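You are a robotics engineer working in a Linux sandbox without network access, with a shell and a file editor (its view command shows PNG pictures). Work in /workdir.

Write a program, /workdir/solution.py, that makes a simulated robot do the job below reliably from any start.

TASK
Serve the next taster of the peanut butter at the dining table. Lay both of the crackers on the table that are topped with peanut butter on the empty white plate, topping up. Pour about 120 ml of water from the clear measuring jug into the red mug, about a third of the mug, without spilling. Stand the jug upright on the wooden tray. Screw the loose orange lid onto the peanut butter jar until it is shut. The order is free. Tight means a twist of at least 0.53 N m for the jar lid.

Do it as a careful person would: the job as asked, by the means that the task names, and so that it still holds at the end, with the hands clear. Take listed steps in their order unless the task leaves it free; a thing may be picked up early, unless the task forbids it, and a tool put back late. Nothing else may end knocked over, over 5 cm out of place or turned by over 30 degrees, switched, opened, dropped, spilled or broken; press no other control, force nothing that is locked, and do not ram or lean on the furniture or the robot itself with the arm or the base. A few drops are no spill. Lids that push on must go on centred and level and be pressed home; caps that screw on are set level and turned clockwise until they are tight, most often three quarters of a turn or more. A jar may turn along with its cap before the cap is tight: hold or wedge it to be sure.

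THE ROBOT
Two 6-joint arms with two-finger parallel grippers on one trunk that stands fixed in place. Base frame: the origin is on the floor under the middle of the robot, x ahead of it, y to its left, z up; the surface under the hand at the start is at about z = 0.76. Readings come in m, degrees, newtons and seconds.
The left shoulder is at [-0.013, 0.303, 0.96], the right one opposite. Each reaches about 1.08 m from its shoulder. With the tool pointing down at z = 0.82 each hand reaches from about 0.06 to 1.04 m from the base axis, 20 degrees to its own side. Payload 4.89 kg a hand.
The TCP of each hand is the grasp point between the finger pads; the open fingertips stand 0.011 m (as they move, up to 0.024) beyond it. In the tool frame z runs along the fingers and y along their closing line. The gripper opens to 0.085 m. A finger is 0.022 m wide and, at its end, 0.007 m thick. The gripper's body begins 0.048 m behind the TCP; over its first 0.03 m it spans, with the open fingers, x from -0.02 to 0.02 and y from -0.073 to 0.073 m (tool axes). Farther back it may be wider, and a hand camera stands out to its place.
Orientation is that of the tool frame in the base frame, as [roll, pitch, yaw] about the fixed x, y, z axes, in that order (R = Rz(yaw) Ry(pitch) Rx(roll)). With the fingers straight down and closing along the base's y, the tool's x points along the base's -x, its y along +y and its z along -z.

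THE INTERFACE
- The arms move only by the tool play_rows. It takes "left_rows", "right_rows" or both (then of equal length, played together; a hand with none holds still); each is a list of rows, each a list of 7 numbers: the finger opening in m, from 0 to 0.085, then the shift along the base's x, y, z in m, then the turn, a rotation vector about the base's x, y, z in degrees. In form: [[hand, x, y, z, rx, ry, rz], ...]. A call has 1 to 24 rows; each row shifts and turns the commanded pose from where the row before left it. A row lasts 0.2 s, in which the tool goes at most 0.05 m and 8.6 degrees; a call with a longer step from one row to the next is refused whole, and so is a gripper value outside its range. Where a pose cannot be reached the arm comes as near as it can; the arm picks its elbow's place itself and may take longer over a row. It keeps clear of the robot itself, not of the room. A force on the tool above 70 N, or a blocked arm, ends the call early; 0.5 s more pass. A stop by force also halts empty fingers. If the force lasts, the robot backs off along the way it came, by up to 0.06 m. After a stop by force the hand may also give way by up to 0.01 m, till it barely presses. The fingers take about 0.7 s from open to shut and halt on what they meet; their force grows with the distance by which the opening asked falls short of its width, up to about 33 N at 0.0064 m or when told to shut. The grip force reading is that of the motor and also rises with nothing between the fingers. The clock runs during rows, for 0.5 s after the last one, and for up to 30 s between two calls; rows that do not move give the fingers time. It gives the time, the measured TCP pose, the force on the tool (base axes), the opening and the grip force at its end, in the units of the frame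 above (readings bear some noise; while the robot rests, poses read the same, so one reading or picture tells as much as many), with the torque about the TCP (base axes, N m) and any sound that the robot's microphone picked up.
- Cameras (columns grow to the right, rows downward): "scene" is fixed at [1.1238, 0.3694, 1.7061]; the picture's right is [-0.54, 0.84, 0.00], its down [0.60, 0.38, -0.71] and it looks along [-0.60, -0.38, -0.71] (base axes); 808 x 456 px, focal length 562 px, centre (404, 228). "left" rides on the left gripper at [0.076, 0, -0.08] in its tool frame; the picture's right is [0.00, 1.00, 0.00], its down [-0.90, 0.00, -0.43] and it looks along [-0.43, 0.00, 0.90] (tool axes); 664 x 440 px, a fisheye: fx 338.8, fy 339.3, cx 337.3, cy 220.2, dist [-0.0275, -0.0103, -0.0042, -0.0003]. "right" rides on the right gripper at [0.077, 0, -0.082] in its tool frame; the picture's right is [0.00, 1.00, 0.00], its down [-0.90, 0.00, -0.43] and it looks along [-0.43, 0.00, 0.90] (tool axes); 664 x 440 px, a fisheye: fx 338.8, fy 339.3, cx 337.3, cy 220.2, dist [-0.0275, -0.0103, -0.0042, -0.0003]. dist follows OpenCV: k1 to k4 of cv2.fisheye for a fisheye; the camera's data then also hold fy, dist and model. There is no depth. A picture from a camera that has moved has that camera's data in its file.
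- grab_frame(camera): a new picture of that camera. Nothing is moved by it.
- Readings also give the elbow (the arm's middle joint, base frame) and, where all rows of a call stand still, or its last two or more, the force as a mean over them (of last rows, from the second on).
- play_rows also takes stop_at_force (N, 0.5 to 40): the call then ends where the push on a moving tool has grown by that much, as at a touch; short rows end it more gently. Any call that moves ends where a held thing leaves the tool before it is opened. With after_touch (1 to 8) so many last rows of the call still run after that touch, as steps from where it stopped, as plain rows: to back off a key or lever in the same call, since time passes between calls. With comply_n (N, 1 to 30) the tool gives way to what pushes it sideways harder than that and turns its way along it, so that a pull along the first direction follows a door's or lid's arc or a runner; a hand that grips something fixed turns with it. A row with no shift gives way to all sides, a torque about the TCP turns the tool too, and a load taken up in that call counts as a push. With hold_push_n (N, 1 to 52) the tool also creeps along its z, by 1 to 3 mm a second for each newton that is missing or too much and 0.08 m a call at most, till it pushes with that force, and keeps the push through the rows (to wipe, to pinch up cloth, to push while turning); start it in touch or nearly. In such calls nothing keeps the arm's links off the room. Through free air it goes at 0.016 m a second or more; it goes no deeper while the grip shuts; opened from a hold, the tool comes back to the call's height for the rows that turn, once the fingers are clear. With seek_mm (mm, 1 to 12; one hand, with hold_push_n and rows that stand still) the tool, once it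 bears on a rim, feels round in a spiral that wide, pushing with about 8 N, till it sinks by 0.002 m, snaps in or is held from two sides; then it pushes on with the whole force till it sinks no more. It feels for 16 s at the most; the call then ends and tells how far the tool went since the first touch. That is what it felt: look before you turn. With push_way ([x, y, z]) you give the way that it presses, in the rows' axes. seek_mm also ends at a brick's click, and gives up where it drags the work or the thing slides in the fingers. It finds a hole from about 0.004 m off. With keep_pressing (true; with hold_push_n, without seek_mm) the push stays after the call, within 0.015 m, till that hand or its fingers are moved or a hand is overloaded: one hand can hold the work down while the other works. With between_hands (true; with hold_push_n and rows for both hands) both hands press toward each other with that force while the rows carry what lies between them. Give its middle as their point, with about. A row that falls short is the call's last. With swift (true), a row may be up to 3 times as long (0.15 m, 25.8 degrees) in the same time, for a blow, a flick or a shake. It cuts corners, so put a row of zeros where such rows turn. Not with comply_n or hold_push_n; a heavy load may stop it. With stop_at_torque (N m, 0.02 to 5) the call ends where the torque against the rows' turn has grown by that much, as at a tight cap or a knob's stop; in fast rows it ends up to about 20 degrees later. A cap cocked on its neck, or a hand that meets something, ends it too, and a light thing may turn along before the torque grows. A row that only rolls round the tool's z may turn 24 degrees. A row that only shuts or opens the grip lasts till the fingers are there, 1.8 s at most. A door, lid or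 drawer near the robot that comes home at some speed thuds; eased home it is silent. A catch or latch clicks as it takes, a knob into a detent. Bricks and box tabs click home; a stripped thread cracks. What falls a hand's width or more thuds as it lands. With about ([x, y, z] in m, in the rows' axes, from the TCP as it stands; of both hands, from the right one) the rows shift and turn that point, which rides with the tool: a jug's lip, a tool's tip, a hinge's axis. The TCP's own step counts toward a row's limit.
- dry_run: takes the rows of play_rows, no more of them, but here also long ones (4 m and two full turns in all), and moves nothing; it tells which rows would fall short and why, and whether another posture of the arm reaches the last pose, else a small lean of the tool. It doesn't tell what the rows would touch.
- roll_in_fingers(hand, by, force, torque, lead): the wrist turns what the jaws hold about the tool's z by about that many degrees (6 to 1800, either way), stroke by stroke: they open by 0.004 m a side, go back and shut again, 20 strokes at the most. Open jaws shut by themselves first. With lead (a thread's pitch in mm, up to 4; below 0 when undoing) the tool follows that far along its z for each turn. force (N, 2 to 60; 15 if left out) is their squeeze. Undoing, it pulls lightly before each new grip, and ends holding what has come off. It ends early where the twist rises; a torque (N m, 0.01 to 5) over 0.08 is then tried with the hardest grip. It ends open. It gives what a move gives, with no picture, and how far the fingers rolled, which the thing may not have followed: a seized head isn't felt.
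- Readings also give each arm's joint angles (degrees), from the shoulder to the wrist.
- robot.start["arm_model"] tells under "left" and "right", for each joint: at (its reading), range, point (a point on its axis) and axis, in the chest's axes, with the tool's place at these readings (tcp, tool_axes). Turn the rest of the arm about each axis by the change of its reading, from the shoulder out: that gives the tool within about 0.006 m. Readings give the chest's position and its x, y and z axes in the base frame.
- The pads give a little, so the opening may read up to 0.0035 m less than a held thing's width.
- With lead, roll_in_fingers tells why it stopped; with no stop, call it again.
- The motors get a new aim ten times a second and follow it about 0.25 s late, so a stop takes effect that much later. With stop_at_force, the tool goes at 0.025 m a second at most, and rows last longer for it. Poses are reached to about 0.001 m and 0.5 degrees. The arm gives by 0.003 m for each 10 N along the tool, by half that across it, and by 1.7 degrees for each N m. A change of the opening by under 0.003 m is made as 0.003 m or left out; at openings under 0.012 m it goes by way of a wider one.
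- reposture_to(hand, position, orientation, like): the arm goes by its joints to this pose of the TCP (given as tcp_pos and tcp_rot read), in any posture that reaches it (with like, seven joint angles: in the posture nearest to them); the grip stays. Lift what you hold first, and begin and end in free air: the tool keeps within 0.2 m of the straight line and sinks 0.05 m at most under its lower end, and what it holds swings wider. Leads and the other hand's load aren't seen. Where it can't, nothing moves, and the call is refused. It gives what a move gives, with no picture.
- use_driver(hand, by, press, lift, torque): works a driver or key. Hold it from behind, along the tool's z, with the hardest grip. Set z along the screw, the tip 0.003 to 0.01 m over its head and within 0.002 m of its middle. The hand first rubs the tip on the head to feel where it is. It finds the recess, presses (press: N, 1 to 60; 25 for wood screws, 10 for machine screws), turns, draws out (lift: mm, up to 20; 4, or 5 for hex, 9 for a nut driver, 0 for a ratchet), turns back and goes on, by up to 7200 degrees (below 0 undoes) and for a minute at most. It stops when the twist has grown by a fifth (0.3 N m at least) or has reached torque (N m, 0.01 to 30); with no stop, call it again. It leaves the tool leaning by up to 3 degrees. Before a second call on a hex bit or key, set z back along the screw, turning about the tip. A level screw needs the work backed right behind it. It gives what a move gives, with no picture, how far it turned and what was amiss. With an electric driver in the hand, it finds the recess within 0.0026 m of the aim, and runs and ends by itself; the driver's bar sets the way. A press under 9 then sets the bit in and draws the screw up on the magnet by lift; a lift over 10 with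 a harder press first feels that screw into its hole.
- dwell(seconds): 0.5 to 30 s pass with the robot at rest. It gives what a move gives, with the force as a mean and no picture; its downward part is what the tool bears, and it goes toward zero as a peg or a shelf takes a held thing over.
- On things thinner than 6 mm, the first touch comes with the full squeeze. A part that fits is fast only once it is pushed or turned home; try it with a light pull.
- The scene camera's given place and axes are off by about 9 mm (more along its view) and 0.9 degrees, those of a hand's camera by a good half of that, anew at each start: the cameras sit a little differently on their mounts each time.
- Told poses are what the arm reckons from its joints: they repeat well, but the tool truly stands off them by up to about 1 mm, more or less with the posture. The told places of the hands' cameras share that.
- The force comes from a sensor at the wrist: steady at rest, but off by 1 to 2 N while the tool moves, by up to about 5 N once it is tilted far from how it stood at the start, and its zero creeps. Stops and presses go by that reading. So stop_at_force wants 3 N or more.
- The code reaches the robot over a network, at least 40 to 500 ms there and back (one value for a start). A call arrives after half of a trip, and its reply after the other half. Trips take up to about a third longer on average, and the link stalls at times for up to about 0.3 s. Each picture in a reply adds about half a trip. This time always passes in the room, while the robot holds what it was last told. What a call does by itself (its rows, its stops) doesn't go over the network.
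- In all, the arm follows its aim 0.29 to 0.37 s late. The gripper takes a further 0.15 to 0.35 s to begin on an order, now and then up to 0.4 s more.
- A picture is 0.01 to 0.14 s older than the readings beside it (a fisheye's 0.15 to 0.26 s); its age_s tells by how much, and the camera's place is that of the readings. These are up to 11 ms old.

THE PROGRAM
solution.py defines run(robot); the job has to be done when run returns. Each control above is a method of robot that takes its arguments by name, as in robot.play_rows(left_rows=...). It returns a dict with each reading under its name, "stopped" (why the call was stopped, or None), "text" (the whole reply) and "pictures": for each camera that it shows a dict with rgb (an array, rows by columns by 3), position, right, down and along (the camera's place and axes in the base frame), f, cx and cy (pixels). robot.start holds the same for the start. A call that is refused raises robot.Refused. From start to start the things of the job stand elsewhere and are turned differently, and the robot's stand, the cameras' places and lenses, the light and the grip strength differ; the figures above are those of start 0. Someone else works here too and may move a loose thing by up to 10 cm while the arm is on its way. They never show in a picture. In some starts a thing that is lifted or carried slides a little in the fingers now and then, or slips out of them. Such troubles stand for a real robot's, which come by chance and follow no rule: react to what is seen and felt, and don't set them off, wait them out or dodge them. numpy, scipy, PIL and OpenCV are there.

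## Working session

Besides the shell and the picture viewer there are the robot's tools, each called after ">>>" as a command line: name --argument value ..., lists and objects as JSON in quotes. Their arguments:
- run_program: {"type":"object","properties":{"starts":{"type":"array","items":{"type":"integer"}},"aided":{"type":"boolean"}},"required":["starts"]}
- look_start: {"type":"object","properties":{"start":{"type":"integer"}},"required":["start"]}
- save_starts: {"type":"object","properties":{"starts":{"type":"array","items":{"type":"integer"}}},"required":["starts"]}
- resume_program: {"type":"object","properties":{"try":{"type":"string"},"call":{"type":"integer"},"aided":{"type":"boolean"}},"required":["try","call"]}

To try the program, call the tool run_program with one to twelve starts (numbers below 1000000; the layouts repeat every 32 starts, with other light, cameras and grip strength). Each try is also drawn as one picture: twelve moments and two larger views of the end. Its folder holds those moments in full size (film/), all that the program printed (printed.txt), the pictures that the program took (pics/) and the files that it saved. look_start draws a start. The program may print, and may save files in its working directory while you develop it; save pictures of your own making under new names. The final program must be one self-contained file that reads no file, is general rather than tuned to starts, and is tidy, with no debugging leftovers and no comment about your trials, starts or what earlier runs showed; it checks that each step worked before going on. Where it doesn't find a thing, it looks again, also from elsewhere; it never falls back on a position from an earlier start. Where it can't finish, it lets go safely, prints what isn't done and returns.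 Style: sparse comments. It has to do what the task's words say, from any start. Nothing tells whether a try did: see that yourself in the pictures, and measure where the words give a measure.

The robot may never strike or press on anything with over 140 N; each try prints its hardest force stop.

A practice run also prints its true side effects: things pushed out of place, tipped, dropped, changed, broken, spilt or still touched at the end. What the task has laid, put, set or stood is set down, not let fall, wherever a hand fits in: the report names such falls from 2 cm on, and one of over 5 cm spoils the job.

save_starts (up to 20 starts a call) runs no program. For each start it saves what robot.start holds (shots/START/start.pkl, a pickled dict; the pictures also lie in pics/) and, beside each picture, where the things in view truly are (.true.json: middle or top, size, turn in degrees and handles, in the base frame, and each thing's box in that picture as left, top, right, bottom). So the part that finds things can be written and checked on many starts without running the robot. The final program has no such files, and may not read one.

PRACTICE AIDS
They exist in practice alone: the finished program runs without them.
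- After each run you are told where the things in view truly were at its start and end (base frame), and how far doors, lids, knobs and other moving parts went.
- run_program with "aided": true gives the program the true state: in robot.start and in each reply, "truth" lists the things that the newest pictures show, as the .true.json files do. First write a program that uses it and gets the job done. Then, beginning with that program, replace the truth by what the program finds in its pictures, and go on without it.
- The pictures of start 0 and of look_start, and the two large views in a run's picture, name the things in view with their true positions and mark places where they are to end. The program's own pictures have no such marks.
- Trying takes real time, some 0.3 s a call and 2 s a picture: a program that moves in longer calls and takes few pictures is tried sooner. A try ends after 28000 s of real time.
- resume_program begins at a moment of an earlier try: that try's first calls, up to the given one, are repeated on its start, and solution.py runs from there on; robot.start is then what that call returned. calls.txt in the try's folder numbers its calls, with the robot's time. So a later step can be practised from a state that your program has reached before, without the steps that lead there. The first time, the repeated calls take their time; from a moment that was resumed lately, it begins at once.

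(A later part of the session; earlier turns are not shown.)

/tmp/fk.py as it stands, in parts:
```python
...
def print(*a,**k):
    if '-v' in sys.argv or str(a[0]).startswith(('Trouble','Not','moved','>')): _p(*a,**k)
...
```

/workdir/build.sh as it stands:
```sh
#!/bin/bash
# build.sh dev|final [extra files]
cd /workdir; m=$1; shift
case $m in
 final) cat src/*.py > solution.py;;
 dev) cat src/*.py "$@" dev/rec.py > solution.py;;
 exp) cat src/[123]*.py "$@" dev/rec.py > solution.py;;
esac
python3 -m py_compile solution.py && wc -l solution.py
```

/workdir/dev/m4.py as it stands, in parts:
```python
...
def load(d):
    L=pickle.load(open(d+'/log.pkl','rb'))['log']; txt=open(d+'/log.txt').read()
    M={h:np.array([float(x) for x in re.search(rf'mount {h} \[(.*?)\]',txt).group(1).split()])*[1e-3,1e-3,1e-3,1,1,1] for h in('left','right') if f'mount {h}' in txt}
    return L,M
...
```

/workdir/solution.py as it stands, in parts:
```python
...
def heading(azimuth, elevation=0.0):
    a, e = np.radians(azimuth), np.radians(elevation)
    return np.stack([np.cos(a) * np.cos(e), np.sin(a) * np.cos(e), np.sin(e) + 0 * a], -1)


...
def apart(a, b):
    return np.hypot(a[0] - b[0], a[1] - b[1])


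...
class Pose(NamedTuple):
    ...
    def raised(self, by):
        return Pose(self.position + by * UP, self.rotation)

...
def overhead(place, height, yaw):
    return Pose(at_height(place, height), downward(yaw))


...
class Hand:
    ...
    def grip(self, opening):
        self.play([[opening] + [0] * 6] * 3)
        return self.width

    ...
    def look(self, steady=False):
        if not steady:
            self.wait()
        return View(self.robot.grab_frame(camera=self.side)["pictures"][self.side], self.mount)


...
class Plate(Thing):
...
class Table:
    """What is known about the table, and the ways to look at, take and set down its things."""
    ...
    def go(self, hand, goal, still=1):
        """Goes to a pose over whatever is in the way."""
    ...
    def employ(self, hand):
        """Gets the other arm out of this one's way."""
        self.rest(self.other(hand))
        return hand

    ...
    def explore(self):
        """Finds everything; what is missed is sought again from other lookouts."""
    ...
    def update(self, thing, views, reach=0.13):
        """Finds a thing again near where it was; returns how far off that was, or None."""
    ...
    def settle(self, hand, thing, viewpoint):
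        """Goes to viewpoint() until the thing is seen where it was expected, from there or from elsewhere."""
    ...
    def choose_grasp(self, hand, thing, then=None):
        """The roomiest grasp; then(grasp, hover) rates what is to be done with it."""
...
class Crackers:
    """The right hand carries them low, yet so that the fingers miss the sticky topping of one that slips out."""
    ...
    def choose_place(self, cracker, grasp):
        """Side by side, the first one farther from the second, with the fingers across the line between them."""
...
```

View /workdir/runs/045_start113017/film.png

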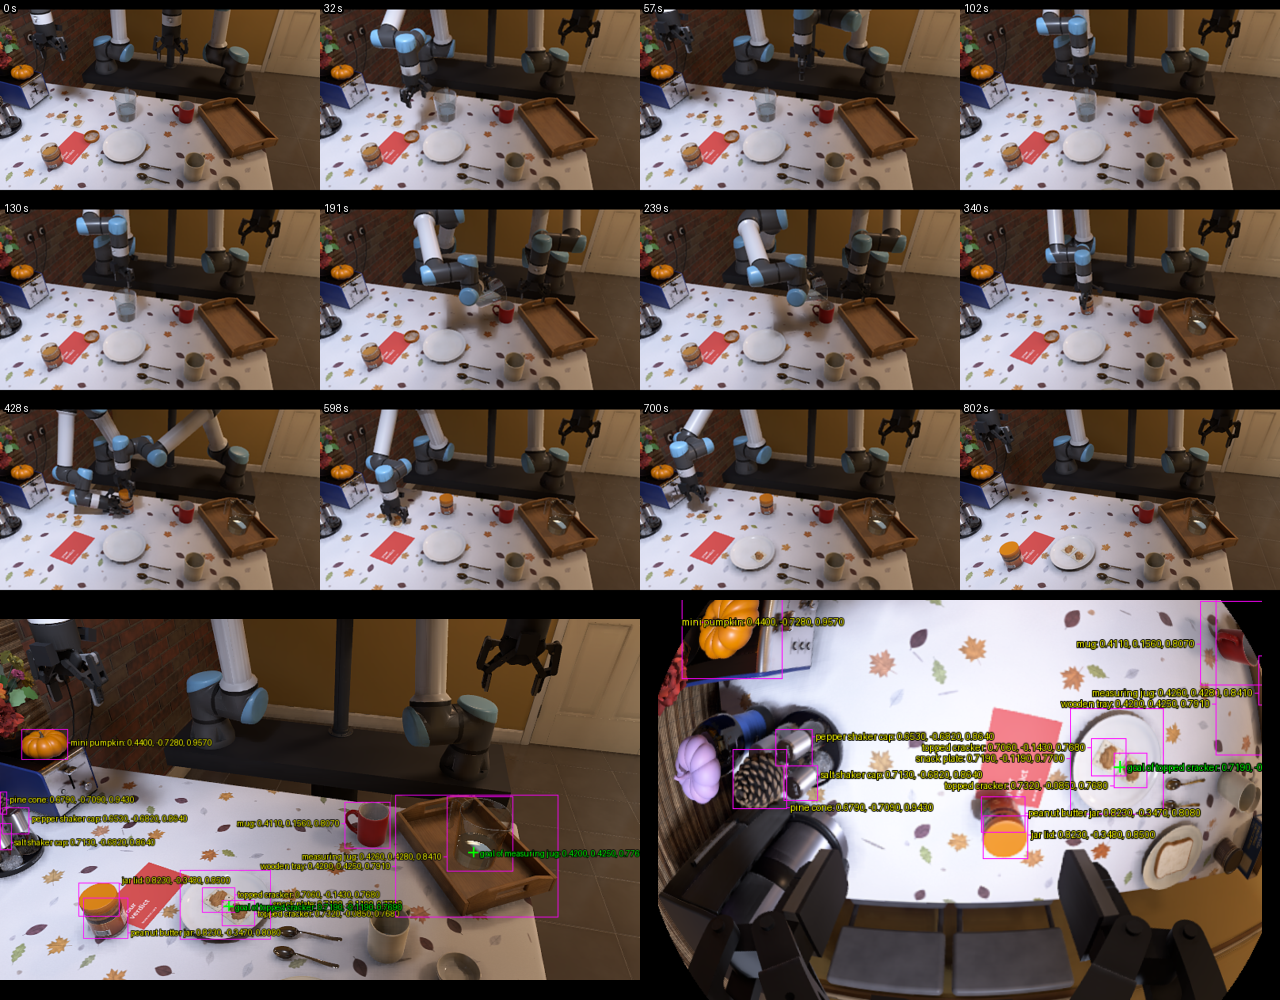

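View /workdir/out/b.png

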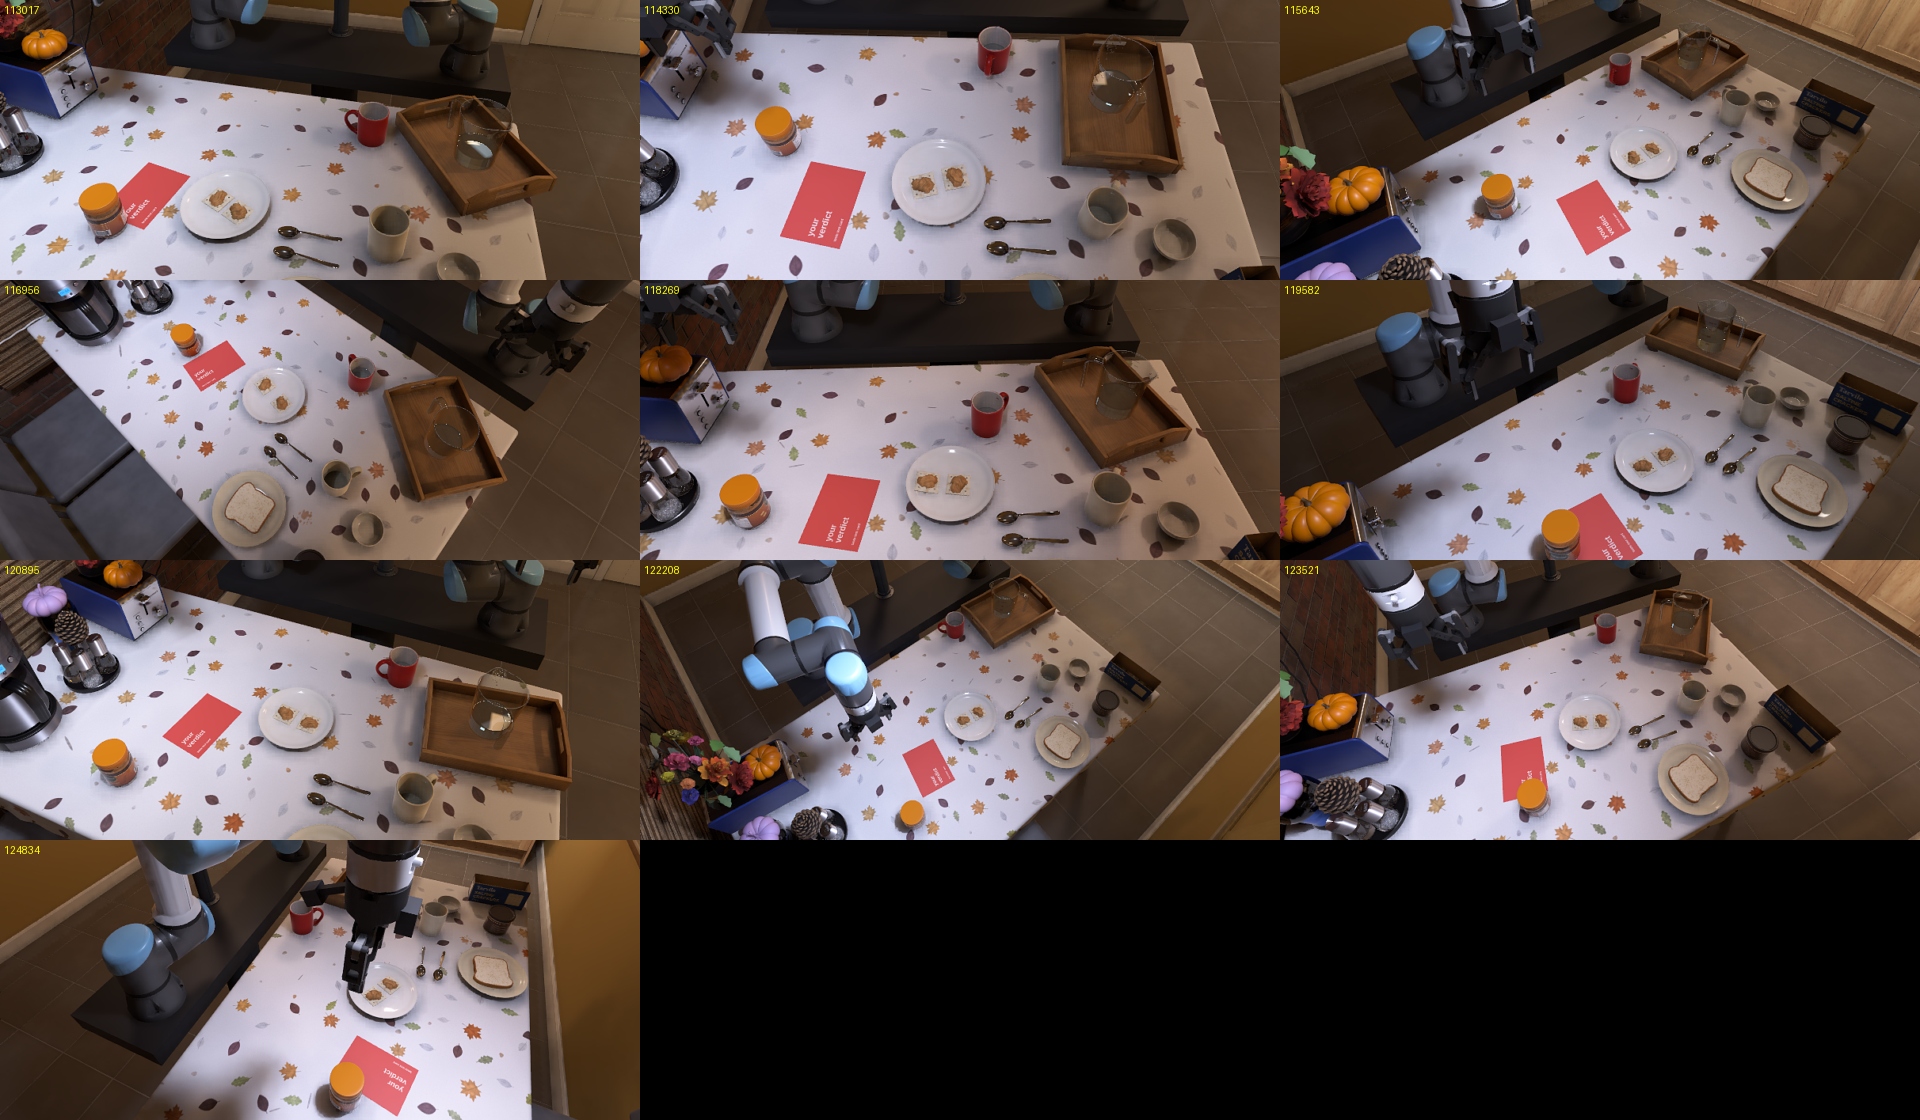

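```bash
cd /workdir; cat dev/off.py; python3 - <<'E'
import json
from PIL import Image, ImageDraw
d='runs/045_start113017/pics/'
N=[346,347,350,366,369,370,373,377,380,383,386,398]
m=Image.new('RGB',(4*498,3*330))
for i,n in enumerate(N):
    j=json.load(open(d+f'{n}_right.json')); print(n,{k:v for k,v in j.items() if k in('position','clock','age_s','time')})
    im=Image.open(d+f'{n}_right.png').convert('RGB').resize((498,330)); ImageDraw.Draw(im).text((240,4),str(n),fill=(255,0,255))
    m.paste(im,(498*(i%4),330*(i//4)))
m.save('out/c.png')
E
sed -n 296,360p runs/045_start113017/calls.txt | tr '\n' ';'
```

```text
# helpers: load the pictures of an unaided run
import sys, json, glob, numpy as np
from PIL import Image
sys.path.insert(0,'/workdir')
ns={}
exec(''.join(open(f).read() for f in sorted(glob.glob('/workdir/src/*.py'))),ns)
globals().update(ns)
def pic(run,name):
    p=json.load(open(f'runs/{run}/pics/{name}.json')); p['rgb']=np.array(Image.open(f'runs/{run}/pics/{name}.png').convert('RGB')); return p
def names(run,side): return sorted(f.split('/')[-1][:-4] for f in glob.glob(f'runs/{run}/pics/*_{side}.png'))
def mount(run,side):
    V=[View(pic(run,n),np.zeros(6)) for n in names(run,side)[1:7]]
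    return calibrate(V,CLOTH[side])
np.set_printoptions(precision=4,suppress=True,linewidth=170)
346 {'position': [0.5628, -0.1293, 1.0405], 'age_s': 0.213}
347 {'position': [0.5628, -0.1293, 1.0405], 'age_s': 0.218}
350 {'position': [0.4923, -0.3717, 0.9623], 'age_s': 0.213}
366 {'position': [0.562, -0.1294, 1.0408], 'age_s': 0.223}
369 {'position': [0.6107, -0.1687, 1.0423], 'age_s': 0.216}
370 {'position': [0.6107, -0.1687, 1.0423], 'age_s': 0.203}
373 {'position': [0.5482, -0.2034, 1.0409], 'age_s': 0.207}
377 {'position': [0.6234, -0.3245, 0.9909], 'age_s': 0.212}
380 {'position': [0.535, -0.2622, 0.9915], 'age_s': 0.223}
383 {'position': [0.5978, -0.1732, 0.9912], 'age_s': 0.218}
386 {'position': [0.5376, -0.2889, 0.9602], 'age_s': 0.212}
398 {'position': [0.6991, -0.1555, 0.8916], 'age_s': 0.222}
296 573.2 s play_rows;297 575.1 s play_rows;298 577.6 s play_rows;299 582.6 s play_rows;300 584.0 s dwell;301 584.3 s grab_frame;302 584.9 s grab_frame;303 587.7 s play_rows;304 589.1 s dwell;305 589.5 s grab_frame;306 591.6 s play_rows;307 593.6 s play_rows;308 598.5 s play_rows;309 600.7 s play_rows;310 602.5 s play_rows;311 604.6 s play_rows;312 606.6 s play_rows;313 609.0 s play_rows;314 611.8 s play_rows;315 613.7 s play_rows;316 615.7 s play_rows;317 618.0 s play_rows;318 620.4 s play_rows;319 621.8 s dwell;320 622.2 s grab_frame;321 624.2 s play_rows;322 625.6 s dwell;323 625.9 s grab_frame;324 626.5 s grab_frame;325 628.4 s play_rows;326 629.8 s dwell;327 630.1 s grab_frame;328 634.6 s play_rows;329 635.9 s dwell;330 636.3 s grab_frame;331 640.2 s play_rows;332 641.6 s dwell;333 642.1 s grab_frame;334 646.0 s play_rows;335 647.3 s dwell;336 647.7 s grab_frame;337 654.0 s play_rows;338 655.3 s dwell;339 655.6 s grab_frame;340 657.7 s play_rows;341 659.7 s play_rows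;342 664.6 s play_rows;343 666.8 s play_rows;344 668.5 s play_rows;345 670.6 s play_rows;346 672.7 s play_rows;347 675.0 s play_rows;348 678.3 s play_rows;349 679.6 s dwell;350 680.0 s grab_frame;351 682.1 s play_rows;352 684.5 s play_rows;353 686.4 s play_rows;354 689.0 s play_rows;355 690.4 s dwell;356 690.7 s grab_frame;357 694.1 s play_rows;358 695.5 s dwell;359 695.8 s grab_frame;360 696.3 s grab_frame;
```

View /workdir/out/c.png

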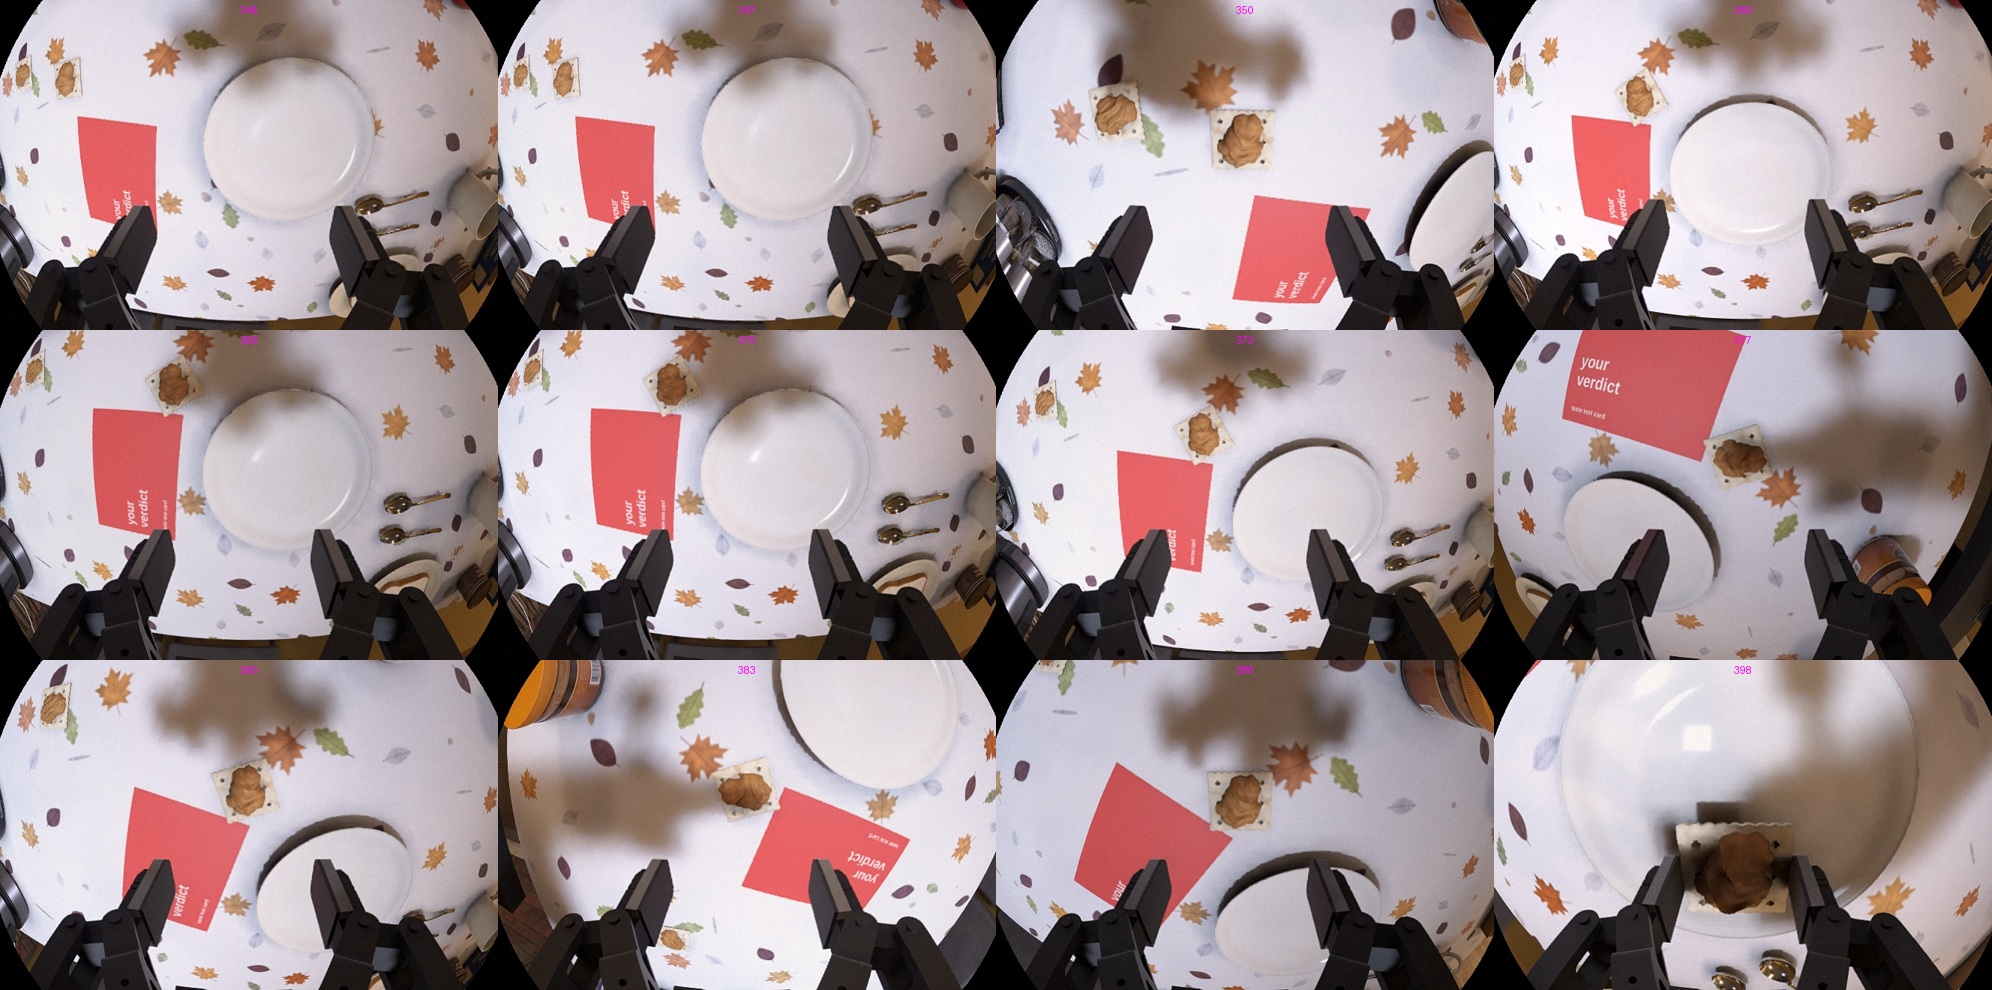

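```bash
cd /workdir; for f in dev/mv.py dev/mv2.py dev/mv3.py dev/rec.py dev/w3.py; do echo "=== $f"; cat $f; done
```

```text
=== dev/mv.py
exec(open('/workdir/dev/m4.py').read().split("if __name__")[0])
for d in sorted(sys.argv[1:]):
    try: L,M=load(d)
    except Exception: continue
    last={}; out=[]
    for e in L:
        for t in e['truth'] or []:
            if 'centre' not in t: continue
            n=t['name']
            if n=='mug' and t['centre'][0]>.6: continue
            if n not in('mug','measuring jug','wooden tray','snack plate','peanut butter jar','jar lid','topped cracker'): continue
            st=e['stack']
            if n=='topped cracker':
                K=last.setdefault(n,[])
                if not any(apart(k,t['centre'])<.01 for k in K):
                    K.append(t['centre'])
                    if len(K)>2 and not any('lay' in x['stack'] and 'seize' in x['stack'] for x in L[:e['n']]): out.append((e['n'],n,t['centre']))
                continue
            key={'measuring jug':'take_jug','peanut butter jar':'bring_jar','jar lid':'fetch_lid'}.get(n)
            touched=key and any(key in x['stack'] and('seize' in x['stack'] or 'shift_jug' in x['stack']) for x in L[:e['n']])
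            if n in last and not touched and apart(last[n],t['centre'])>.004: out.append((e['n'],n,round(apart(last[n],t['centre']),3)))
            last[n]=t['centre']
    if out: print(d,out)
=== dev/mv2.py
exec(open('/workdir/dev/m4.py').read().split("if __name__")[0])
for d in sorted(sys.argv[1:]):
    L,M=load(d); last={}
    for e in L:
        for t in e['truth'] or []:
            n=t['name']
            if 'centre' not in t or n in('measuring jug','peanut butter jar','jar lid','topped cracker','peanut butter dollop','teaspoon') or (n=='mug' and t['centre'][0]>.6): continue
            if n in last and .002<apart(last[n][0],t['centre'])<.15: print(d[5:],n,last[n][1],'->',e['n'],e['stack'][1:5],np.round(np.subtract(t['centre'],last[n][0]),3))
            last[n]=t['centre'],e['n']
=== dev/mv3.py
exec(open('/workdir/dev/m4.py').read().split("if __name__")[0])
for d in sorted(sys.argv[1:]):
    L,M=load(d); last={}
    for e in L:
        if 'pic' not in e: continue
        for t in e['truth'] or []:
            n=t['name']
            if 'centre' not in t or n not in('snack plate','tasting card','wooden tray','mug','pine cone','mini pumpkin') or (n=='mug' and t['centre'][0]>.6): continue
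            if n in last and .002<apart(last[n][0],t['centre']): print(d[5:],n,last[n][1],'->',e['n'],e['stack'][1:5],np.round(np.subtract(t['centre'],last[n][0]),3))
            last[n]=t['centre'],e['n']
=== dev/rec.py


# ---- dev recorder
import pickle as _pk, sys as _sys, traceback as _tb
_LOG=[]; TRUTH=[]
class _Rec:
    def __init__(s,robot): s._r=robot; s.start=robot.start; s.Refused=robot.Refused; s.last=robot.start; s.n=0; s._t(robot.start)
    now=[]
    def _t(s,r):
        for t in r.get('truth') or []:
            if 'centre' not in t: continue
            same=[o for o in TRUTH if o['name']==t['name']]
            if t['name'] in('mug','topped cracker','peanut butter dollop','teaspoon'): same=[o for o in same if apart(o['centre'],t['centre'])<.03]
            for o in same: TRUTH.remove(o)
            TRUTH.append(t)
        s.now=TRUTH
    def __getattr__(s,name):
        f=getattr(s._r,name)
        def call(**k):
            r=f(**k); s._t(r); s.n+=1
            fr=_sys._getframe(1); st=[]
            while fr and fr.f_code.co_name!='run': st.append(fr.f_code.co_name); fr=fr.f_back
            e=dict(call=name,n=s.n,stack=st[::-1],truth=r.get('truth'),opt={a:b for a,b in k.items() if 'rows' not in a},tag=getattr(s,'_tag',''))
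            if name=='grab_frame':
                p=dict(r['pictures'][k['camera']]); p['png']=cv2.imencode('.png',p.pop('rgb'))[1]; e['pic']=p
            else: s.last=r
            e['state']={a:b for a,b in s.last.items() if a not in('pictures','arm_model','truth','text')}
            _LOG.append(e); return r
        return call
    _tag=''
_print=print; _F=open('log.txt','w'); _RB=[]
def print(*a,**k):
    t=_RB[0].last.get('clock',0) if _RB else 0
    a=[round(float(x),4) if isinstance(x,float) else x for x in a]
    _print(f'{_RB[0].n if _RB else 0:4d} {t:6.1f}',*a,file=_F,flush=True)
    if str(a[0]).startswith(('Trouble','Not done','served')): _print(_RB[0].n,*a)
_NM={'cracker':'topped cracker','lid':'jar lid','jar':'peanut butter jar','plate':'snack plate','red mug':'mug','jug':'measuring jug','tray':'wooden tray','cruet stand':'pine cone'}
def _err(th):
    T=[t for t in _RB[0].now if t['name']==_NM[th.name]]
    if not T: return ''
    ax=lambda t:np.array(t['centre'])-{'mug':.019,'measuring jug':.015}.get(t['name'],0)*heading(t['yaw'])
    t=min(T,key=lambda t:apart(ax(t),th.position)); e=((th.position-ax(t))[:2]*1e3).round(1)
    return f'err {e} '+(f'{wrap(th.yaw-t["yaw"]-180*(th.name=="jug"),th.period):.1f}' if th.period else '')+(' BIG' if np.hypot(*e)>6 else '')
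def _hook(cls,name,after):
    f=getattr(cls,name)
    def g(s,*a,**k):
        pre=getattr(a[0],'grasp',None) if a else None
        r=f(s,*a,**k); after(s,a,r,pre); return r
    setattr(cls,name,g)
if 'Table' in globals():
    _hook(Table,'update',lambda s,a,r,p:print('update',a[0].name,a[0].position[:2],'off',r,'rating',round(a[0].rating,2),_err(a[0])))
    _hook(Table,'explore',lambda s,a,r,p:[print('seek',t.name,t.position[:2],round(t.rating,2),_err(t)) for t in s.things])
    _hook(Table,'survey',lambda s,a,r,p:print('mount',a[0].side,a[0].mount*[1e3,1e3,1e3,1,1,1]))
    _hook(Table,'seize',lambda s,a,r,p:print('took',a[1].name,a[0].side,'yaw',round(a[0].yaw),'lean',round(np.linalg.norm(swing_and_yaw(a[0].pose.rotation)[0])),'w',a[0].width,'h',a[0].pose.height))
    _hook(Table,'gauge',lambda s,a,r,p:print('gauge',a[1].name,r,_err(a[1])))
    _hook(Mug,'water',lambda s,a,r,p:print('level',r and round(r),'tilt',_W and round(_W[0].tilt,1)))
    _W=[]; _hook(Water,'__init__',lambda s,a,r,p:_W.append(s))
    _hook(Water,'pour',lambda s,a,r,p:print('served',round(s.served),'az',s.azimuth))
    _hook(Closing,'stroke',lambda s,a,r,p:print('stroke',r,'turned',round(s.turned),'moment',s.left.read('moment')[2],'h',s.left.pose.height))
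    _hook(Closing,'screw',lambda s,a,r,p:print('served lid turned',round(s.turned)))
    _hook(Table,'check_hold',lambda s,a,r,p:a[0].grasp is p or print('hold',a[0].load.name,a[0].side,((a[0].grasp.inverse@p).position*1e3).round(1),turn_vector((a[0].grasp.inverse@p).rotation).round(1)))
    _hook(Cracker,'study',lambda s,a,r,p:print('study',r,s.pose.position,'tilt',round(s.tilt),'yaw',round(s.yaw%90),'rating',round(s.rating,2),[(t['centre'],t['yaw']%90,t['tilt']) for t in _LOG[-1]['truth'] or [] if t['name']=='topped cracker' and apart(t['centre'],s.position)<.05]))
    _hook(Hand,'feel',lambda s,a,r,p:print('feel',s.load and s.load.name,r,'h',s.pose.height,'foot',s.load and (s.pose@s.grasp.inverse).height))
_run=run
def run(robot):
    np.set_printoptions(precision=4,suppress=True,linewidth=170)
    _RB.append(_Rec(robot))
    try: _run(_RB[0])
    except Exception: _tb.print_exc(file=_sys.stdout)
    finally: print('end'); _pk.dump(dict(log=_LOG,model=robot.start.get('arm_model')),open('log.pkl','wb'))
=== dev/w3.py


# water only; the jug is taken with a deliberate misfit that the program is not told about
_sz=Table.seize
def seize(self,hand,thing,grasp):
    _sz(self,hand,thing,grasp)
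    if thing.name=='jug':
        rng=np.random.default_rng(int(hand.readings['clock']*10)); s=rng.choice([-1,1],3)
        c=np.array([-.015,0,.0725]); R=turn([10*s[0],4*s[1],0])
        hand.grasp=Pose(c-R@c+[0,.004*s[2],0],R)@hand.grasp; print('served misfit',s)
Table.seize=seize
def run(robot):
    table = Table(robot)
    table.explore()
    attempt(table,'water',Water(table).do,robot.Refused)
```

```bash
cd /workdir; grep -n "^class \|^def " src/30_find.py; sed -n '/^class Thing/,/^class Cruet/p' src/30_find.py | head -150; sed -n '/^class Plate/,/^class [A-Z]/p' src/30_find.py; sed -n '/^class Cracker/,$p' src/30_find.py
```

```text
5:def around(place, reach):
9:class Thing:
111:class Cracker(Thing):
171:class Lid(Thing):
196:class Jar(Thing):
221:class ShutJar(Jar):
231:class Plate(Thing):
242:class Tray(Thing):
261:class Cruet(Thing):
280:class Vessel(Thing):
305:class Mug(Vessel):
318:class Jug(Vessel):
class Thing:
    """Something on the table; its position is the middle of its foot.

    Each kind has a radius and a top, the zone in which it is sought, a rating of places that is
    believed from `sure` on, and an outline. Those that are carried also have grasps, the openings
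    with which they are approached, lifted (nip) and held (squeeze), their span between the fingers,
    the way back to a hover, a lift and pace at which they travel, a slack by which they may come to
    hang lower, and the touch at which they stand. Those with a weight are felt in the hand; those
    that are watched there have an outline when held and the play of a slide: along the tool's x and
    z, then about its axes.
    """
    period = 0          # the turn after which it looks the same, 0 if round
    cell = 0.002
    opening, nip, squeeze, touch, weight = OPEN, 0.0, 0.0, 4.5, 0.0
    pace, lift, slack = 0.6, 0.03, 0.01
    missed = np.zeros(3)    # the closing line of a grasp that has just failed

    def __init__(self, position, rating=0.0):
        self.position, self.yaw, self.rating = position, 0.0, rating
        self.ground = Pose(np.zeros(3), np.eye(3))      # the rise and tilt of what it rests on

    @property
    def pose(self):
        return Pose(self.position + self.ground.position, self.ground.rotation @ turn(self.yaw * UP))

    @property
    def on_cloth(self):
        return self.ground.position[2] < 0.002

    @property
    def posts(self):
        return [(*self.position[:2], self.radius, self.pose.position[2] + self.top)]

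    @property
    def hull(self):
        return circle(self.radius - 0.004, 0.004)[:-1:6]

    def balls(self, grasp):
        """Its hull in the frame of the tool that holds it."""
        return [(*point, 0.004) for point in (self.hull - grasp.position) @ grasp.rotation]

    @staticmethod
    def hanging(grasp):
        """The grasp once it is lifted."""
        return grasp

    @staticmethod
    def landing(grasp):
        """The grasp by which it is set down."""
        return grasp

    def enter(self, hand, tool):
        """Brings the open fingers round it."""
        hand.approach(tool)

    def leave(self, hand, tool):
        hand.release(self.opening)
        hand.move(hand.pose.backed(self.hover), pace=0.4, still=0)

    @classmethod
    def find(cls, views, box, count=1, away_from=(), doubt=1.0):
        """The most likely things of this kind whose middles lie in the box."""
        pad = cls.radius + 0.035
        overlay = Overlay(views, np.add(box, [-pad, pad, -pad, pad]), cls.cell)
        rating, x, y = cls.rate(overlay), overlay.grid.x, overlay.grid.y
        rating[(x < box[0]) | (x > box[1]) | (y < box[2]) | (y > box[3])] = 0
        for place in away_from:
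            rating[np.hypot(x - place[0], y - place[1]) < cls.radius] = 0
        return [cls(place, value).fit(views) for value, place in overlay.peaks(rating, count, cls.radius)
                if value > doubt * cls.sure]

    def again(self, views):
        """Finds it at its old place by the outline alone, since glare can wash out its colours."""
        seen = type(self)(self.position).fit(views)
        seen.rating = self.outline.match(views, *seen.pose) - 0.2
        return [seen] if seen.rating > self.sure and apart(seen.position, self.position) < 0.01 else []

    def stand(self, pose):
        """Takes it to stand under this pose, where it has yet to be seen."""
        self.__init__(at_height(pose.position, 0))
        self.yaw = azimuth_of(pose.rotation[:, 0])

    def stands_in(self, views, reach, height=0.0):
        """Whether the views show it upright within so much of its place."""
        def match(x):
            return self.outline.match(views, *standing(x, x[2], height))

        starts = [np.r_[self.position[:2] + reach * np.array([a, b]), self.yaw]
                  for a in np.linspace(-1, 1, 9) for b in np.linspace(-1, 1, 9)]
        x = climb(match, max(starts, key=match), np.array([0.002, 0.002, 2.0]))
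        return match(x) > self.sure and apart(x, self.position) < reach

    def fit(self, views):
        x = np.r_[self.position[:2], 0]
        if self.period:
            yaws = np.arange(0, self.period, 2.0)
            x[2] = yaws[self.outline.match(views, self.position, turn(yaws[:, None] * UP)).argmax()]
        x = climb(lambda x: self.outline.match(views, *standing(x, x[2])), x, np.array([0.002, 0.002, 2.0]))
        self.position, self.yaw = at_height(x, 0), x[2] if self.period else 0.0
        return self


class Cracker(Thing):
    name, radius, top, period, cell = "cracker", 0.038, 0.016, 90, 0.0015
    zone, sure = (0.35, 0.9, -0.68, 0.0), 0.22
    squeeze, span, touch = 0.0508, 0.053, 3
    hover, slack = 0.1, 0.006
    edge = rectangle(0.053, 0.053, 0.003)
    outline = Outline(edge)

    @classmethod
    def rate(cls, overlay):
        square = np.max([overlay.edges(cls.edge, yaw) for yaw in range(0, 90, 6)], 0)
        topping = overlay.share(tan, 0.01, 0.015) - overlay.share(tan, 0.004, 0.036, 0.026)
        return square * ramp(topping, 0, 0.6)

    @staticmethod
    def grasps():
        """The lowest corners of the shut fingertips just reach the table."""
        for yaw in range(0, 360, 90):
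            for lean in (0, -10, 10, -20, 20):
                R = downward(yaw, lean)
                tip = R @ [0, 0, 0.0206]
                yield Pose(-tip + 0.011 * abs(R[2, 0]) * UP + 0.006 * np.sign(R[2, 0].round(3)) * heading(yaw), R)

    @property
    def tilt(self):
        return np.linalg.norm(turn_vector(self.ground.rotation))

    @property
    def opening(self):
        """On the plate's slope the fingers have to stay close to it."""
        return 0.06 if self.tilt > 6 else 0.072

    def study(self, views):
        """Finds how it lies, level or leaning on something."""
        def pose(x):
            lean = turn(np.stack([x[3], x[4], 0 * x[3]], -1))
            return self.position + x[:3].T, lean @ turn(np.multiply.outer(x[5], UP))

        def match(x):
            return self.outline.match(views, *pose(x))

        bounds = [(-0.02, 0.02), (-0.02, 0.02), (0, 0.025), (-33, 33), (-33, 33), (-10, 100)]
        x = climb(match, summit(match, bounds, 40, 120), np.array([0.001] * 3 + [2] * 3))
        self.position, self.yaw, self.rating = at_height(self.position + x[:3], 0), x[5], match(x)
        self.ground = Pose(x[2] * UP, turn([x[3], x[4], 0]))

    def enter(self, hand, tool):
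        """The open fingertips feel for the ground, then rise by what they reach farther as they close in."""
class Plate(Thing):
    name, radius, top = "plate", 0.1, 0.02
    zone, sure = (0.45, 0.87, -0.3, 0.2), 0.17
    floor = 0.006
    outline = Outline(circle(0.0995, 0.018))

    @staticmethod
    def rate(overlay):
        return overlay.edges(circle(0.0995, 0.018)) * ramp(overlay.share(tan, 0.015, 0.08), 0.4, 0.2)


class Tray(Thing):
class Cracker(Thing):
    name, radius, top, period, cell = "cracker", 0.038, 0.016, 90, 0.0015
    zone, sure = (0.35, 0.9, -0.68, 0.0), 0.22
    squeeze, span, touch = 0.0508, 0.053, 3
    hover, slack = 0.1, 0.006
    edge = rectangle(0.053, 0.053, 0.003)
    outline = Outline(edge)

    @classmethod
    def rate(cls, overlay):
        square = np.max([overlay.edges(cls.edge, yaw) for yaw in range(0, 90, 6)], 0)
        topping = overlay.share(tan, 0.01, 0.015) - overlay.share(tan, 0.004, 0.036, 0.026)
        return square * ramp(topping, 0, 0.6)

    @staticmethod
    def grasps():
        """The lowest corners of the shut fingertips just reach the table."""
        for yaw in range(0, 360, 90):
            for lean in (0, -10, 10, -20, 20):
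                R = downward(yaw, lean)
                tip = R @ [0, 0, 0.0206]
                yield Pose(-tip + 0.011 * abs(R[2, 0]) * UP + 0.006 * np.sign(R[2, 0].round(3)) * heading(yaw), R)

    @property
    def tilt(self):
        return np.linalg.norm(turn_vector(self.ground.rotation))

    @property
    def opening(self):
        """On the plate's slope the fingers have to stay close to it."""
        return 0.06 if self.tilt > 6 else 0.072

    def study(self, views):
        """Finds how it lies, level or leaning on something."""
        def pose(x):
            lean = turn(np.stack([x[3], x[4], 0 * x[3]], -1))
            return self.position + x[:3].T, lean @ turn(np.multiply.outer(x[5], UP))

        def match(x):
            return self.outline.match(views, *pose(x))

        bounds = [(-0.02, 0.02), (-0.02, 0.02), (0, 0.025), (-33, 33), (-33, 33), (-10, 100)]
        x = climb(match, summit(match, bounds, 40, 120), np.array([0.001] * 3 + [2] * 3))
        self.position, self.yaw, self.rating = at_height(self.position + x[:3], 0), x[5], match(x)
        self.ground = Pose(x[2] * UP, turn([x[3], x[4], 0]))

    def enter(self, hand, tool):
        """The open fingertips feel for the ground, then rise by what they reach farther as they close in."""
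        normal, reach = self.pose.rotation[:, 2], 0.36 * (self.opening - 0.0585)
        hand.approach(Pose(tool.position + 0.008 * normal, tool.rotation))
        hand.feel(0.012 + reach, 3, -normal)
        rise = (hand.pose.position - tool.position) @ normal + reach
        hand.move(Pose(tool.position + rise * normal, tool.rotation))
        hand.grip(self.span + 0.0015)

    def leave(self, hand, tool):
        hand.release(0.064)
        hand.move(hand.pose.backed(self.hover), pace=0.4, still=0)


class Lid(Thing):
    name, radius, top = "lid", 0.0365, 0.018
    zone, sure = (0.3, 0.92, -0.55, 0.1), 0.4
    span, hover = 0.072, 0.1
    nip = 0.0692        # a hard grip would press it down and push away what it lies on
    outline = Outline(circle(0.035, 0.018), circle(0.035, 0.003))
    held = Outline(circle(0.0353, 0.018, 100), circle(-0.0368, 0.017, 230), circle(0.0361, 0.0016, 100))
    play = (0.012, 0.012, 0.1, 6, 0.1)

    @staticmethod
    def rate(overlay):
        return overlay.edges(circle(0.0355, 0.018)) * ramp(overlay.share(tan, 0.018, 0.036, 0.031), 0.1, 0.45)

    def fit(self, views):
        super().fit(views)
        face = np.vstack([circle(r, self.top) for r in (0.022, 0.027)]) + self.position
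        tints = np.vstack([tint[seen] for tint, seen in (view.sample(face, view.tint) for view in views)])
        self.top_up = np.median(tints @ [1, 0, 3]) > 0.13     # orange, or else bright with glare
        return self

    @staticmethod
    def grasps():
        return (Pose(0.0195 * UP, downward(yaw)) for yaw in range(0, 360, 30))


class Jar(Thing):
    name, radius, top = "jar", 0.0365, 0.1
    zone, sure = (0.3, 0.98, -0.65, 0.05), 0.35
    span, hover, slack, weight = 0.0705, 0.1, 0.025, 3.5
    outline = Outline(circle(0.0325, 0.094), circle(0.0315, 0.081), circle(0.0355, 0.071))
    blank = Outline(circle(0.036, 0.095), circle(0.0265, 0.09))
    level = 0.061       # the height at which it is taken

    @staticmethod
    def rate(overlay):
        rings = (overlay.edges(circle(0.0317, 0.095)) + overlay.edges(circle(0.0348, 0.073))) / 2
        return rings * ramp(overlay.share(tan, 0.08, 0.022) - overlay.share(tan, 0.08, 0.07, 0.05), 0.1, 0.5)

    def fit(self, views):
        """Its neck is a band of many edges, so it is also centred by the blank on either side."""
        def match(x):
            return self.outline.match(views, *standing(x)) - 0.6 * self.blank.match(views, *standing(x))

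        self.position = at_height(climb(match, self.position[:2], np.array([0.002, 0.002])), 0)
        return self

    def grasps(self):
        return (Pose(self.level * UP, downward(yaw, lean)) for yaw in range(0, 360, 30) for lean in (0, -15, 15))


class ShutJar(Jar):
    level = 0.078
    outline = Outline(circle(0.036, 0.099))
    fit = Thing.fit

    @staticmethod
    def rate(overlay):
        return overlay.edges(circle(0.036, 0.099)) * ramp(overlay.share(tan, 0.099, 0.035, 0.028), 0.15, 0.4)


class Plate(Thing):
    name, radius, top = "plate", 0.1, 0.02
    zone, sure = (0.45, 0.87, -0.3, 0.2), 0.17
    floor = 0.006
    outline = Outline(circle(0.0995, 0.018))

    @staticmethod
    def rate(overlay):
        return overlay.edges(circle(0.0995, 0.018)) * ramp(overlay.share(tan, 0.015, 0.08), 0.4, 0.2)


class Tray(Thing):
    name, radius, top, period, cell = "tray", 0.2, 0.062, 180, 0.004
    zone, sure = (0.2, 0.62, 0.15, 0.62), 0.25
    floor = 0.0085
    edge = rectangle(0.335, 0.24, 0.045)
    outline = Outline(*(polygon([(-0.16, y), (0.16, y)], 0.042, closed=False) for y in (-0.124, -0.115, 0.115, 0.124)),
                      *(polygon([(x, -0.1), (x, 0.1)], 0.057, closed=False) for x in (-0.169, -0.16, 0.16, 0.169)))

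    @property
    def posts(self):
        discs = [*product((-0.045, 0.045), [0], [0.135]), *product((-0.13, 0.13), (-0.085, 0.085), [0.058])]
        return [(*(self.position + self.pose.rotation @ [x, y, 0])[:2], r, TABLE + self.top) for x, y, r in discs]

    @classmethod
    def rate(cls, overlay):
        sides = np.max([overlay.edges(cls.edge, yaw) for yaw in range(0, 180, 3)], 0)
        return sides * ramp(overlay.share(tan, 0.01, 0.1), 0.05, 0.3)


class Cruet(Thing):
    """The cruet stand marks the row of tall things at the table's end."""
    name, radius = "cruet stand", 0.082
    zone, sure = (0.45, 0.95, -0.85, -0.45), 0.2
    outline = Outline(circle(0.08, 0.01))
    row = [(0, 0, 0.082, 0.14), (0, 0, 0.045, 0.235), (-0.04, -0.11, 0.06, 0.27), (-0.24, -0.05, 0.115, 0.17),
           (-0.24, -0.02, 0.06, 0.235), (-0.255, -0.16, 0.14, 0.415), (0.215, -0.06, 0.145, 0.37),
           (0.056, 0.964, 0.075, 0.1)]

    @property
    def posts(self):
        return np.add(self.row, [*self.position[:2], 0, TABLE]).tolist()

    @staticmethod
    def rate(overlay):
        dark = overlay.share(black, 0.01, 0.078, 0.06) - overlay.share(black, 0.01, 0.11, 0.09)
        return overlay.edges(circle(0.08, 0.01)) * ramp(dark, 0, 0.2)


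class Vessel(Thing):
    """Its bore widens by `taper` from `base` at the table; the water shows as a step in `contrast`."""

    @classmethod
    def bore(cls, height):
        return cls.base + cls.taper * height

    def water(self, views):
        """The millilitres in it, from the water line on its wall."""
        levels, ways = np.arange(0.012, self.top - 0.015, 0.00025), heading(np.arange(0, 360, 3.0))
        line = self.position + levels[:, None, None] * UP + self.bore(levels)[:, None, None] * ways
        total = count = 0
        for view in views:
            sight = view.position - line
            at_mouth = line + sight * (TABLE + self.top - line[..., 2:]) / sight[..., 2:]
            (outer, seen), (inner, _) = (view.sample(line + side * 0.001 * ways, view.tint) for side in (1, -1))
            seen &= np.linalg.norm((at_mouth - self.position)[..., :2], axis=-1) < self.bore(self.top) - 0.002
            total, count = total + (seen * np.tanh((outer - inner) @ self.contrast)).sum(1), count + seen.sum(1)
        step = ndimage.gaussian_filter1d(total / np.maximum(count, 25 * len(views) ** 0.6), 2)
        if step.max() < self.clear:
            return None
        level = levels[step.argmax()]
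        return 1e6 * np.pi * (self.bore((level + self.floor) / 2) - 0.0003) ** 2 * (level - self.floor)


class Mug(Vessel):
    name, radius, top = "red mug", 0.075, 0.095
    zone, sure = (0.18, 0.65, -0.2, 0.35), 0.25
    base, taper, floor, contrast, clear = 0.032, 0.045, 0.006, np.array([0, 6, 6]), 0.2
    outline = Outline(circle(0.0375, 0.0935))

    @staticmethod
    def rate(overlay):
        outside = ramp(overlay.share(red, 0.07, 0.06, 0.036), 0.01, 0.05)
        inside = ramp(overlay.share(tan, 0.08, 0.022), 0.5, 0.3)
        return overlay.edges(circle(0.0375, 0.0935)) * outside * inside


class Jug(Vessel):
    """Its x axis points to the spout."""
    name, radius, top, period = "jug", 0.06, 0.145, 360
    zone, sure = (0.2, 0.62, -0.5, 0.1), 0.28
    opening, span, hover, pace, slack = 0.032, 0.01, 0.06, 0.4, 0.022
    base, taper, floor, contrast, clear = 0.0479, 0.068, 0.0035, np.array([4, 4, 0]), 0.15
    lip = np.array([0.0715, 0, 0.145])
    hull = np.vstack([circle(0.048, 0.004)[:-1:6], circle(0.056, 0.141)[:-1:6], [lip],
                      [(-0.099, y, z) for y in (-0.008, 0.008) for z in (0.03, 0.08)]])
    rim = circle(0.0585 + 0.012 * np.exp(-(np.arange(-180, 181, 5)[:, None] / 17) ** 2), 0.146)
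    outline = Outline(rim, *(polygon([(-0.064, y), (-0.087, y)], 0.135, closed=False) for y in (-0.0112, 0.0112)))
    bow = np.vstack([np.linspace((-0.064, 0, 0.1364), (-0.08, 0, 0.1364), 10),
                     (-0.082, 0, 0.1229) + 0.0135 * heading(180, np.linspace(90, 15, 8))])
    held = Outline(rim, bow - (0, 0.0112, 0), bow + (0, 0.0112, 0))
    play = (0.01, 0.014, 6, 16, 14)

    @classmethod
    def rate(cls, overlay):
        water = np.max([overlay.edges(circle(cls.bore(h), h)) for h in np.arange(0.028, 0.11, 0.007)], 0)
        return np.sqrt(np.maximum(water, 0) * np.maximum(overlay.edges(circle(0.0585, 0.146)), 0))

    @property
    def posts(self):
        return super().posts + [(*(self.position - 0.088 * heading(self.yaw))[:2], 0.018, TABLE + 0.138)]

    @staticmethod
    def grasps():
        """From either side, with one finger through the handle."""
        return (Pose(np.array([-0.0965, 0, 0.106]), frame(heading(side, -20), UP)).backed(-0.001) for side in (-90, 90))

    @staticmethod
    def pinches():
        """From above, with one finger inside the wall and the other behind the handle."""
        return (Pose(np.array([-0.079, 0, 0.116]), frame(heading(0, -86.5), heading(yaw))) for yaw in (90, -90))

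    @staticmethod
    def hanging(grasp):
        """Its weight tips it forward a little."""
        return Pose(grasp.position, turn([0, -2.5, 0]) @ grasp.rotation)

    @staticmethod
    def landing(grasp):
        """After a slide it lands a little askew, rather than with the wrist down at the table."""
        along = grasp.rotation[:, 2]
        askew = max(16 + np.degrees(np.arcsin(along[2])), 0)
        return Pose(np.zeros(3), turn(askew * unit(np.cross(UP, along)))) @ grasp

    def enter(self, hand, tool):
        """The fingers half shut on the way in, so that their knuckles pass the wall."""
        tool = Pose(tool.position - 0.0015 * heading(self.yaw), tool.rotation)
        hand.approach(tool.backed(0.013))
        hand.grip(0.018)
        hand.approach(tool.backed(-0.006))

    def leave(self, hand, tool):
        """If it hung low, the finger has to come down from under the handle's bow first."""
        hand.release(0.02)
        hand.approach(Pose(at_height(hand.pose.position, tool.height - 0.002), hand.pose.rotation))
        hand.approach(hand.pose.backed(self.hover))

    @classmethod
    def keeps(cls, tilt):
        """The millilitres that stay in at a tilt."""
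        x, z, t = np.arange(-0.06, 0.06, 5e-4)[:, None], np.arange(cls.floor, cls.top, 5e-4), np.radians(tilt)
        slices = 0.5 * np.sqrt(np.maximum(cls.bore(z) ** 2 - x ** 2, 0))
        head = 0.0055   # the water stands this high over the lip when the flow dies down
        return slices[(z - cls.lip[2]) * np.cos(t) - (x - cls.lip[0]) * np.sin(t) < head].sum()

    @classmethod
    def tilt_for(cls, millilitres):
        tilts = np.arange(88.0, 5, -1)
        return np.interp(millilitres, [cls.keeps(tilt) for tilt in tilts], tilts)
```

```bash
cd /workdir; cp solution.py out/solution_045.py; cat > dev/pm1.py <<'E'


# the plate is believed to be elsewhere when the hand arrives over it
def run(robot):
    table = Table(robot)
    table.explore()
    C=Crackers(table); hand=table.right; plate=C.plate
    table.employ(hand)
    table.settle(hand, plate, lambda: overhead(plate.position - [0.03, 0.05, 0], 0.2, 180))
    true=plate.position.copy(); rng=np.random.default_rng(int(hand.readings['clock']*10))
    cracker=C.crackers[0]
    grasp=table.choose_grasp(hand,cracker)
    hand.grip(0.053)
    for k in range(16):
        d=(0.1,0.06)[k%2]; az=k*22.5+rng.uniform(-10,10)
        plate.position=true+d*heading(az)
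        try:
            tool=C.choose_place(cracker,grasp)@grasp
            table.go(hand,tool.raised(cracker.lift-Plate.floor),still=0)
        except OutOfReach as e: print('served oor',d,round(az)); continue
        off=table.update(plate,[hand.look()])
        print('served',d,round(az),'yaw',round(hand.yaw),off,'err',round(1e3*apart(plate.position,true),1),'rating',round(plate.rating,2))
E
./build.sh dev dev/pm1.py
```

```text
2066 solution.py
```

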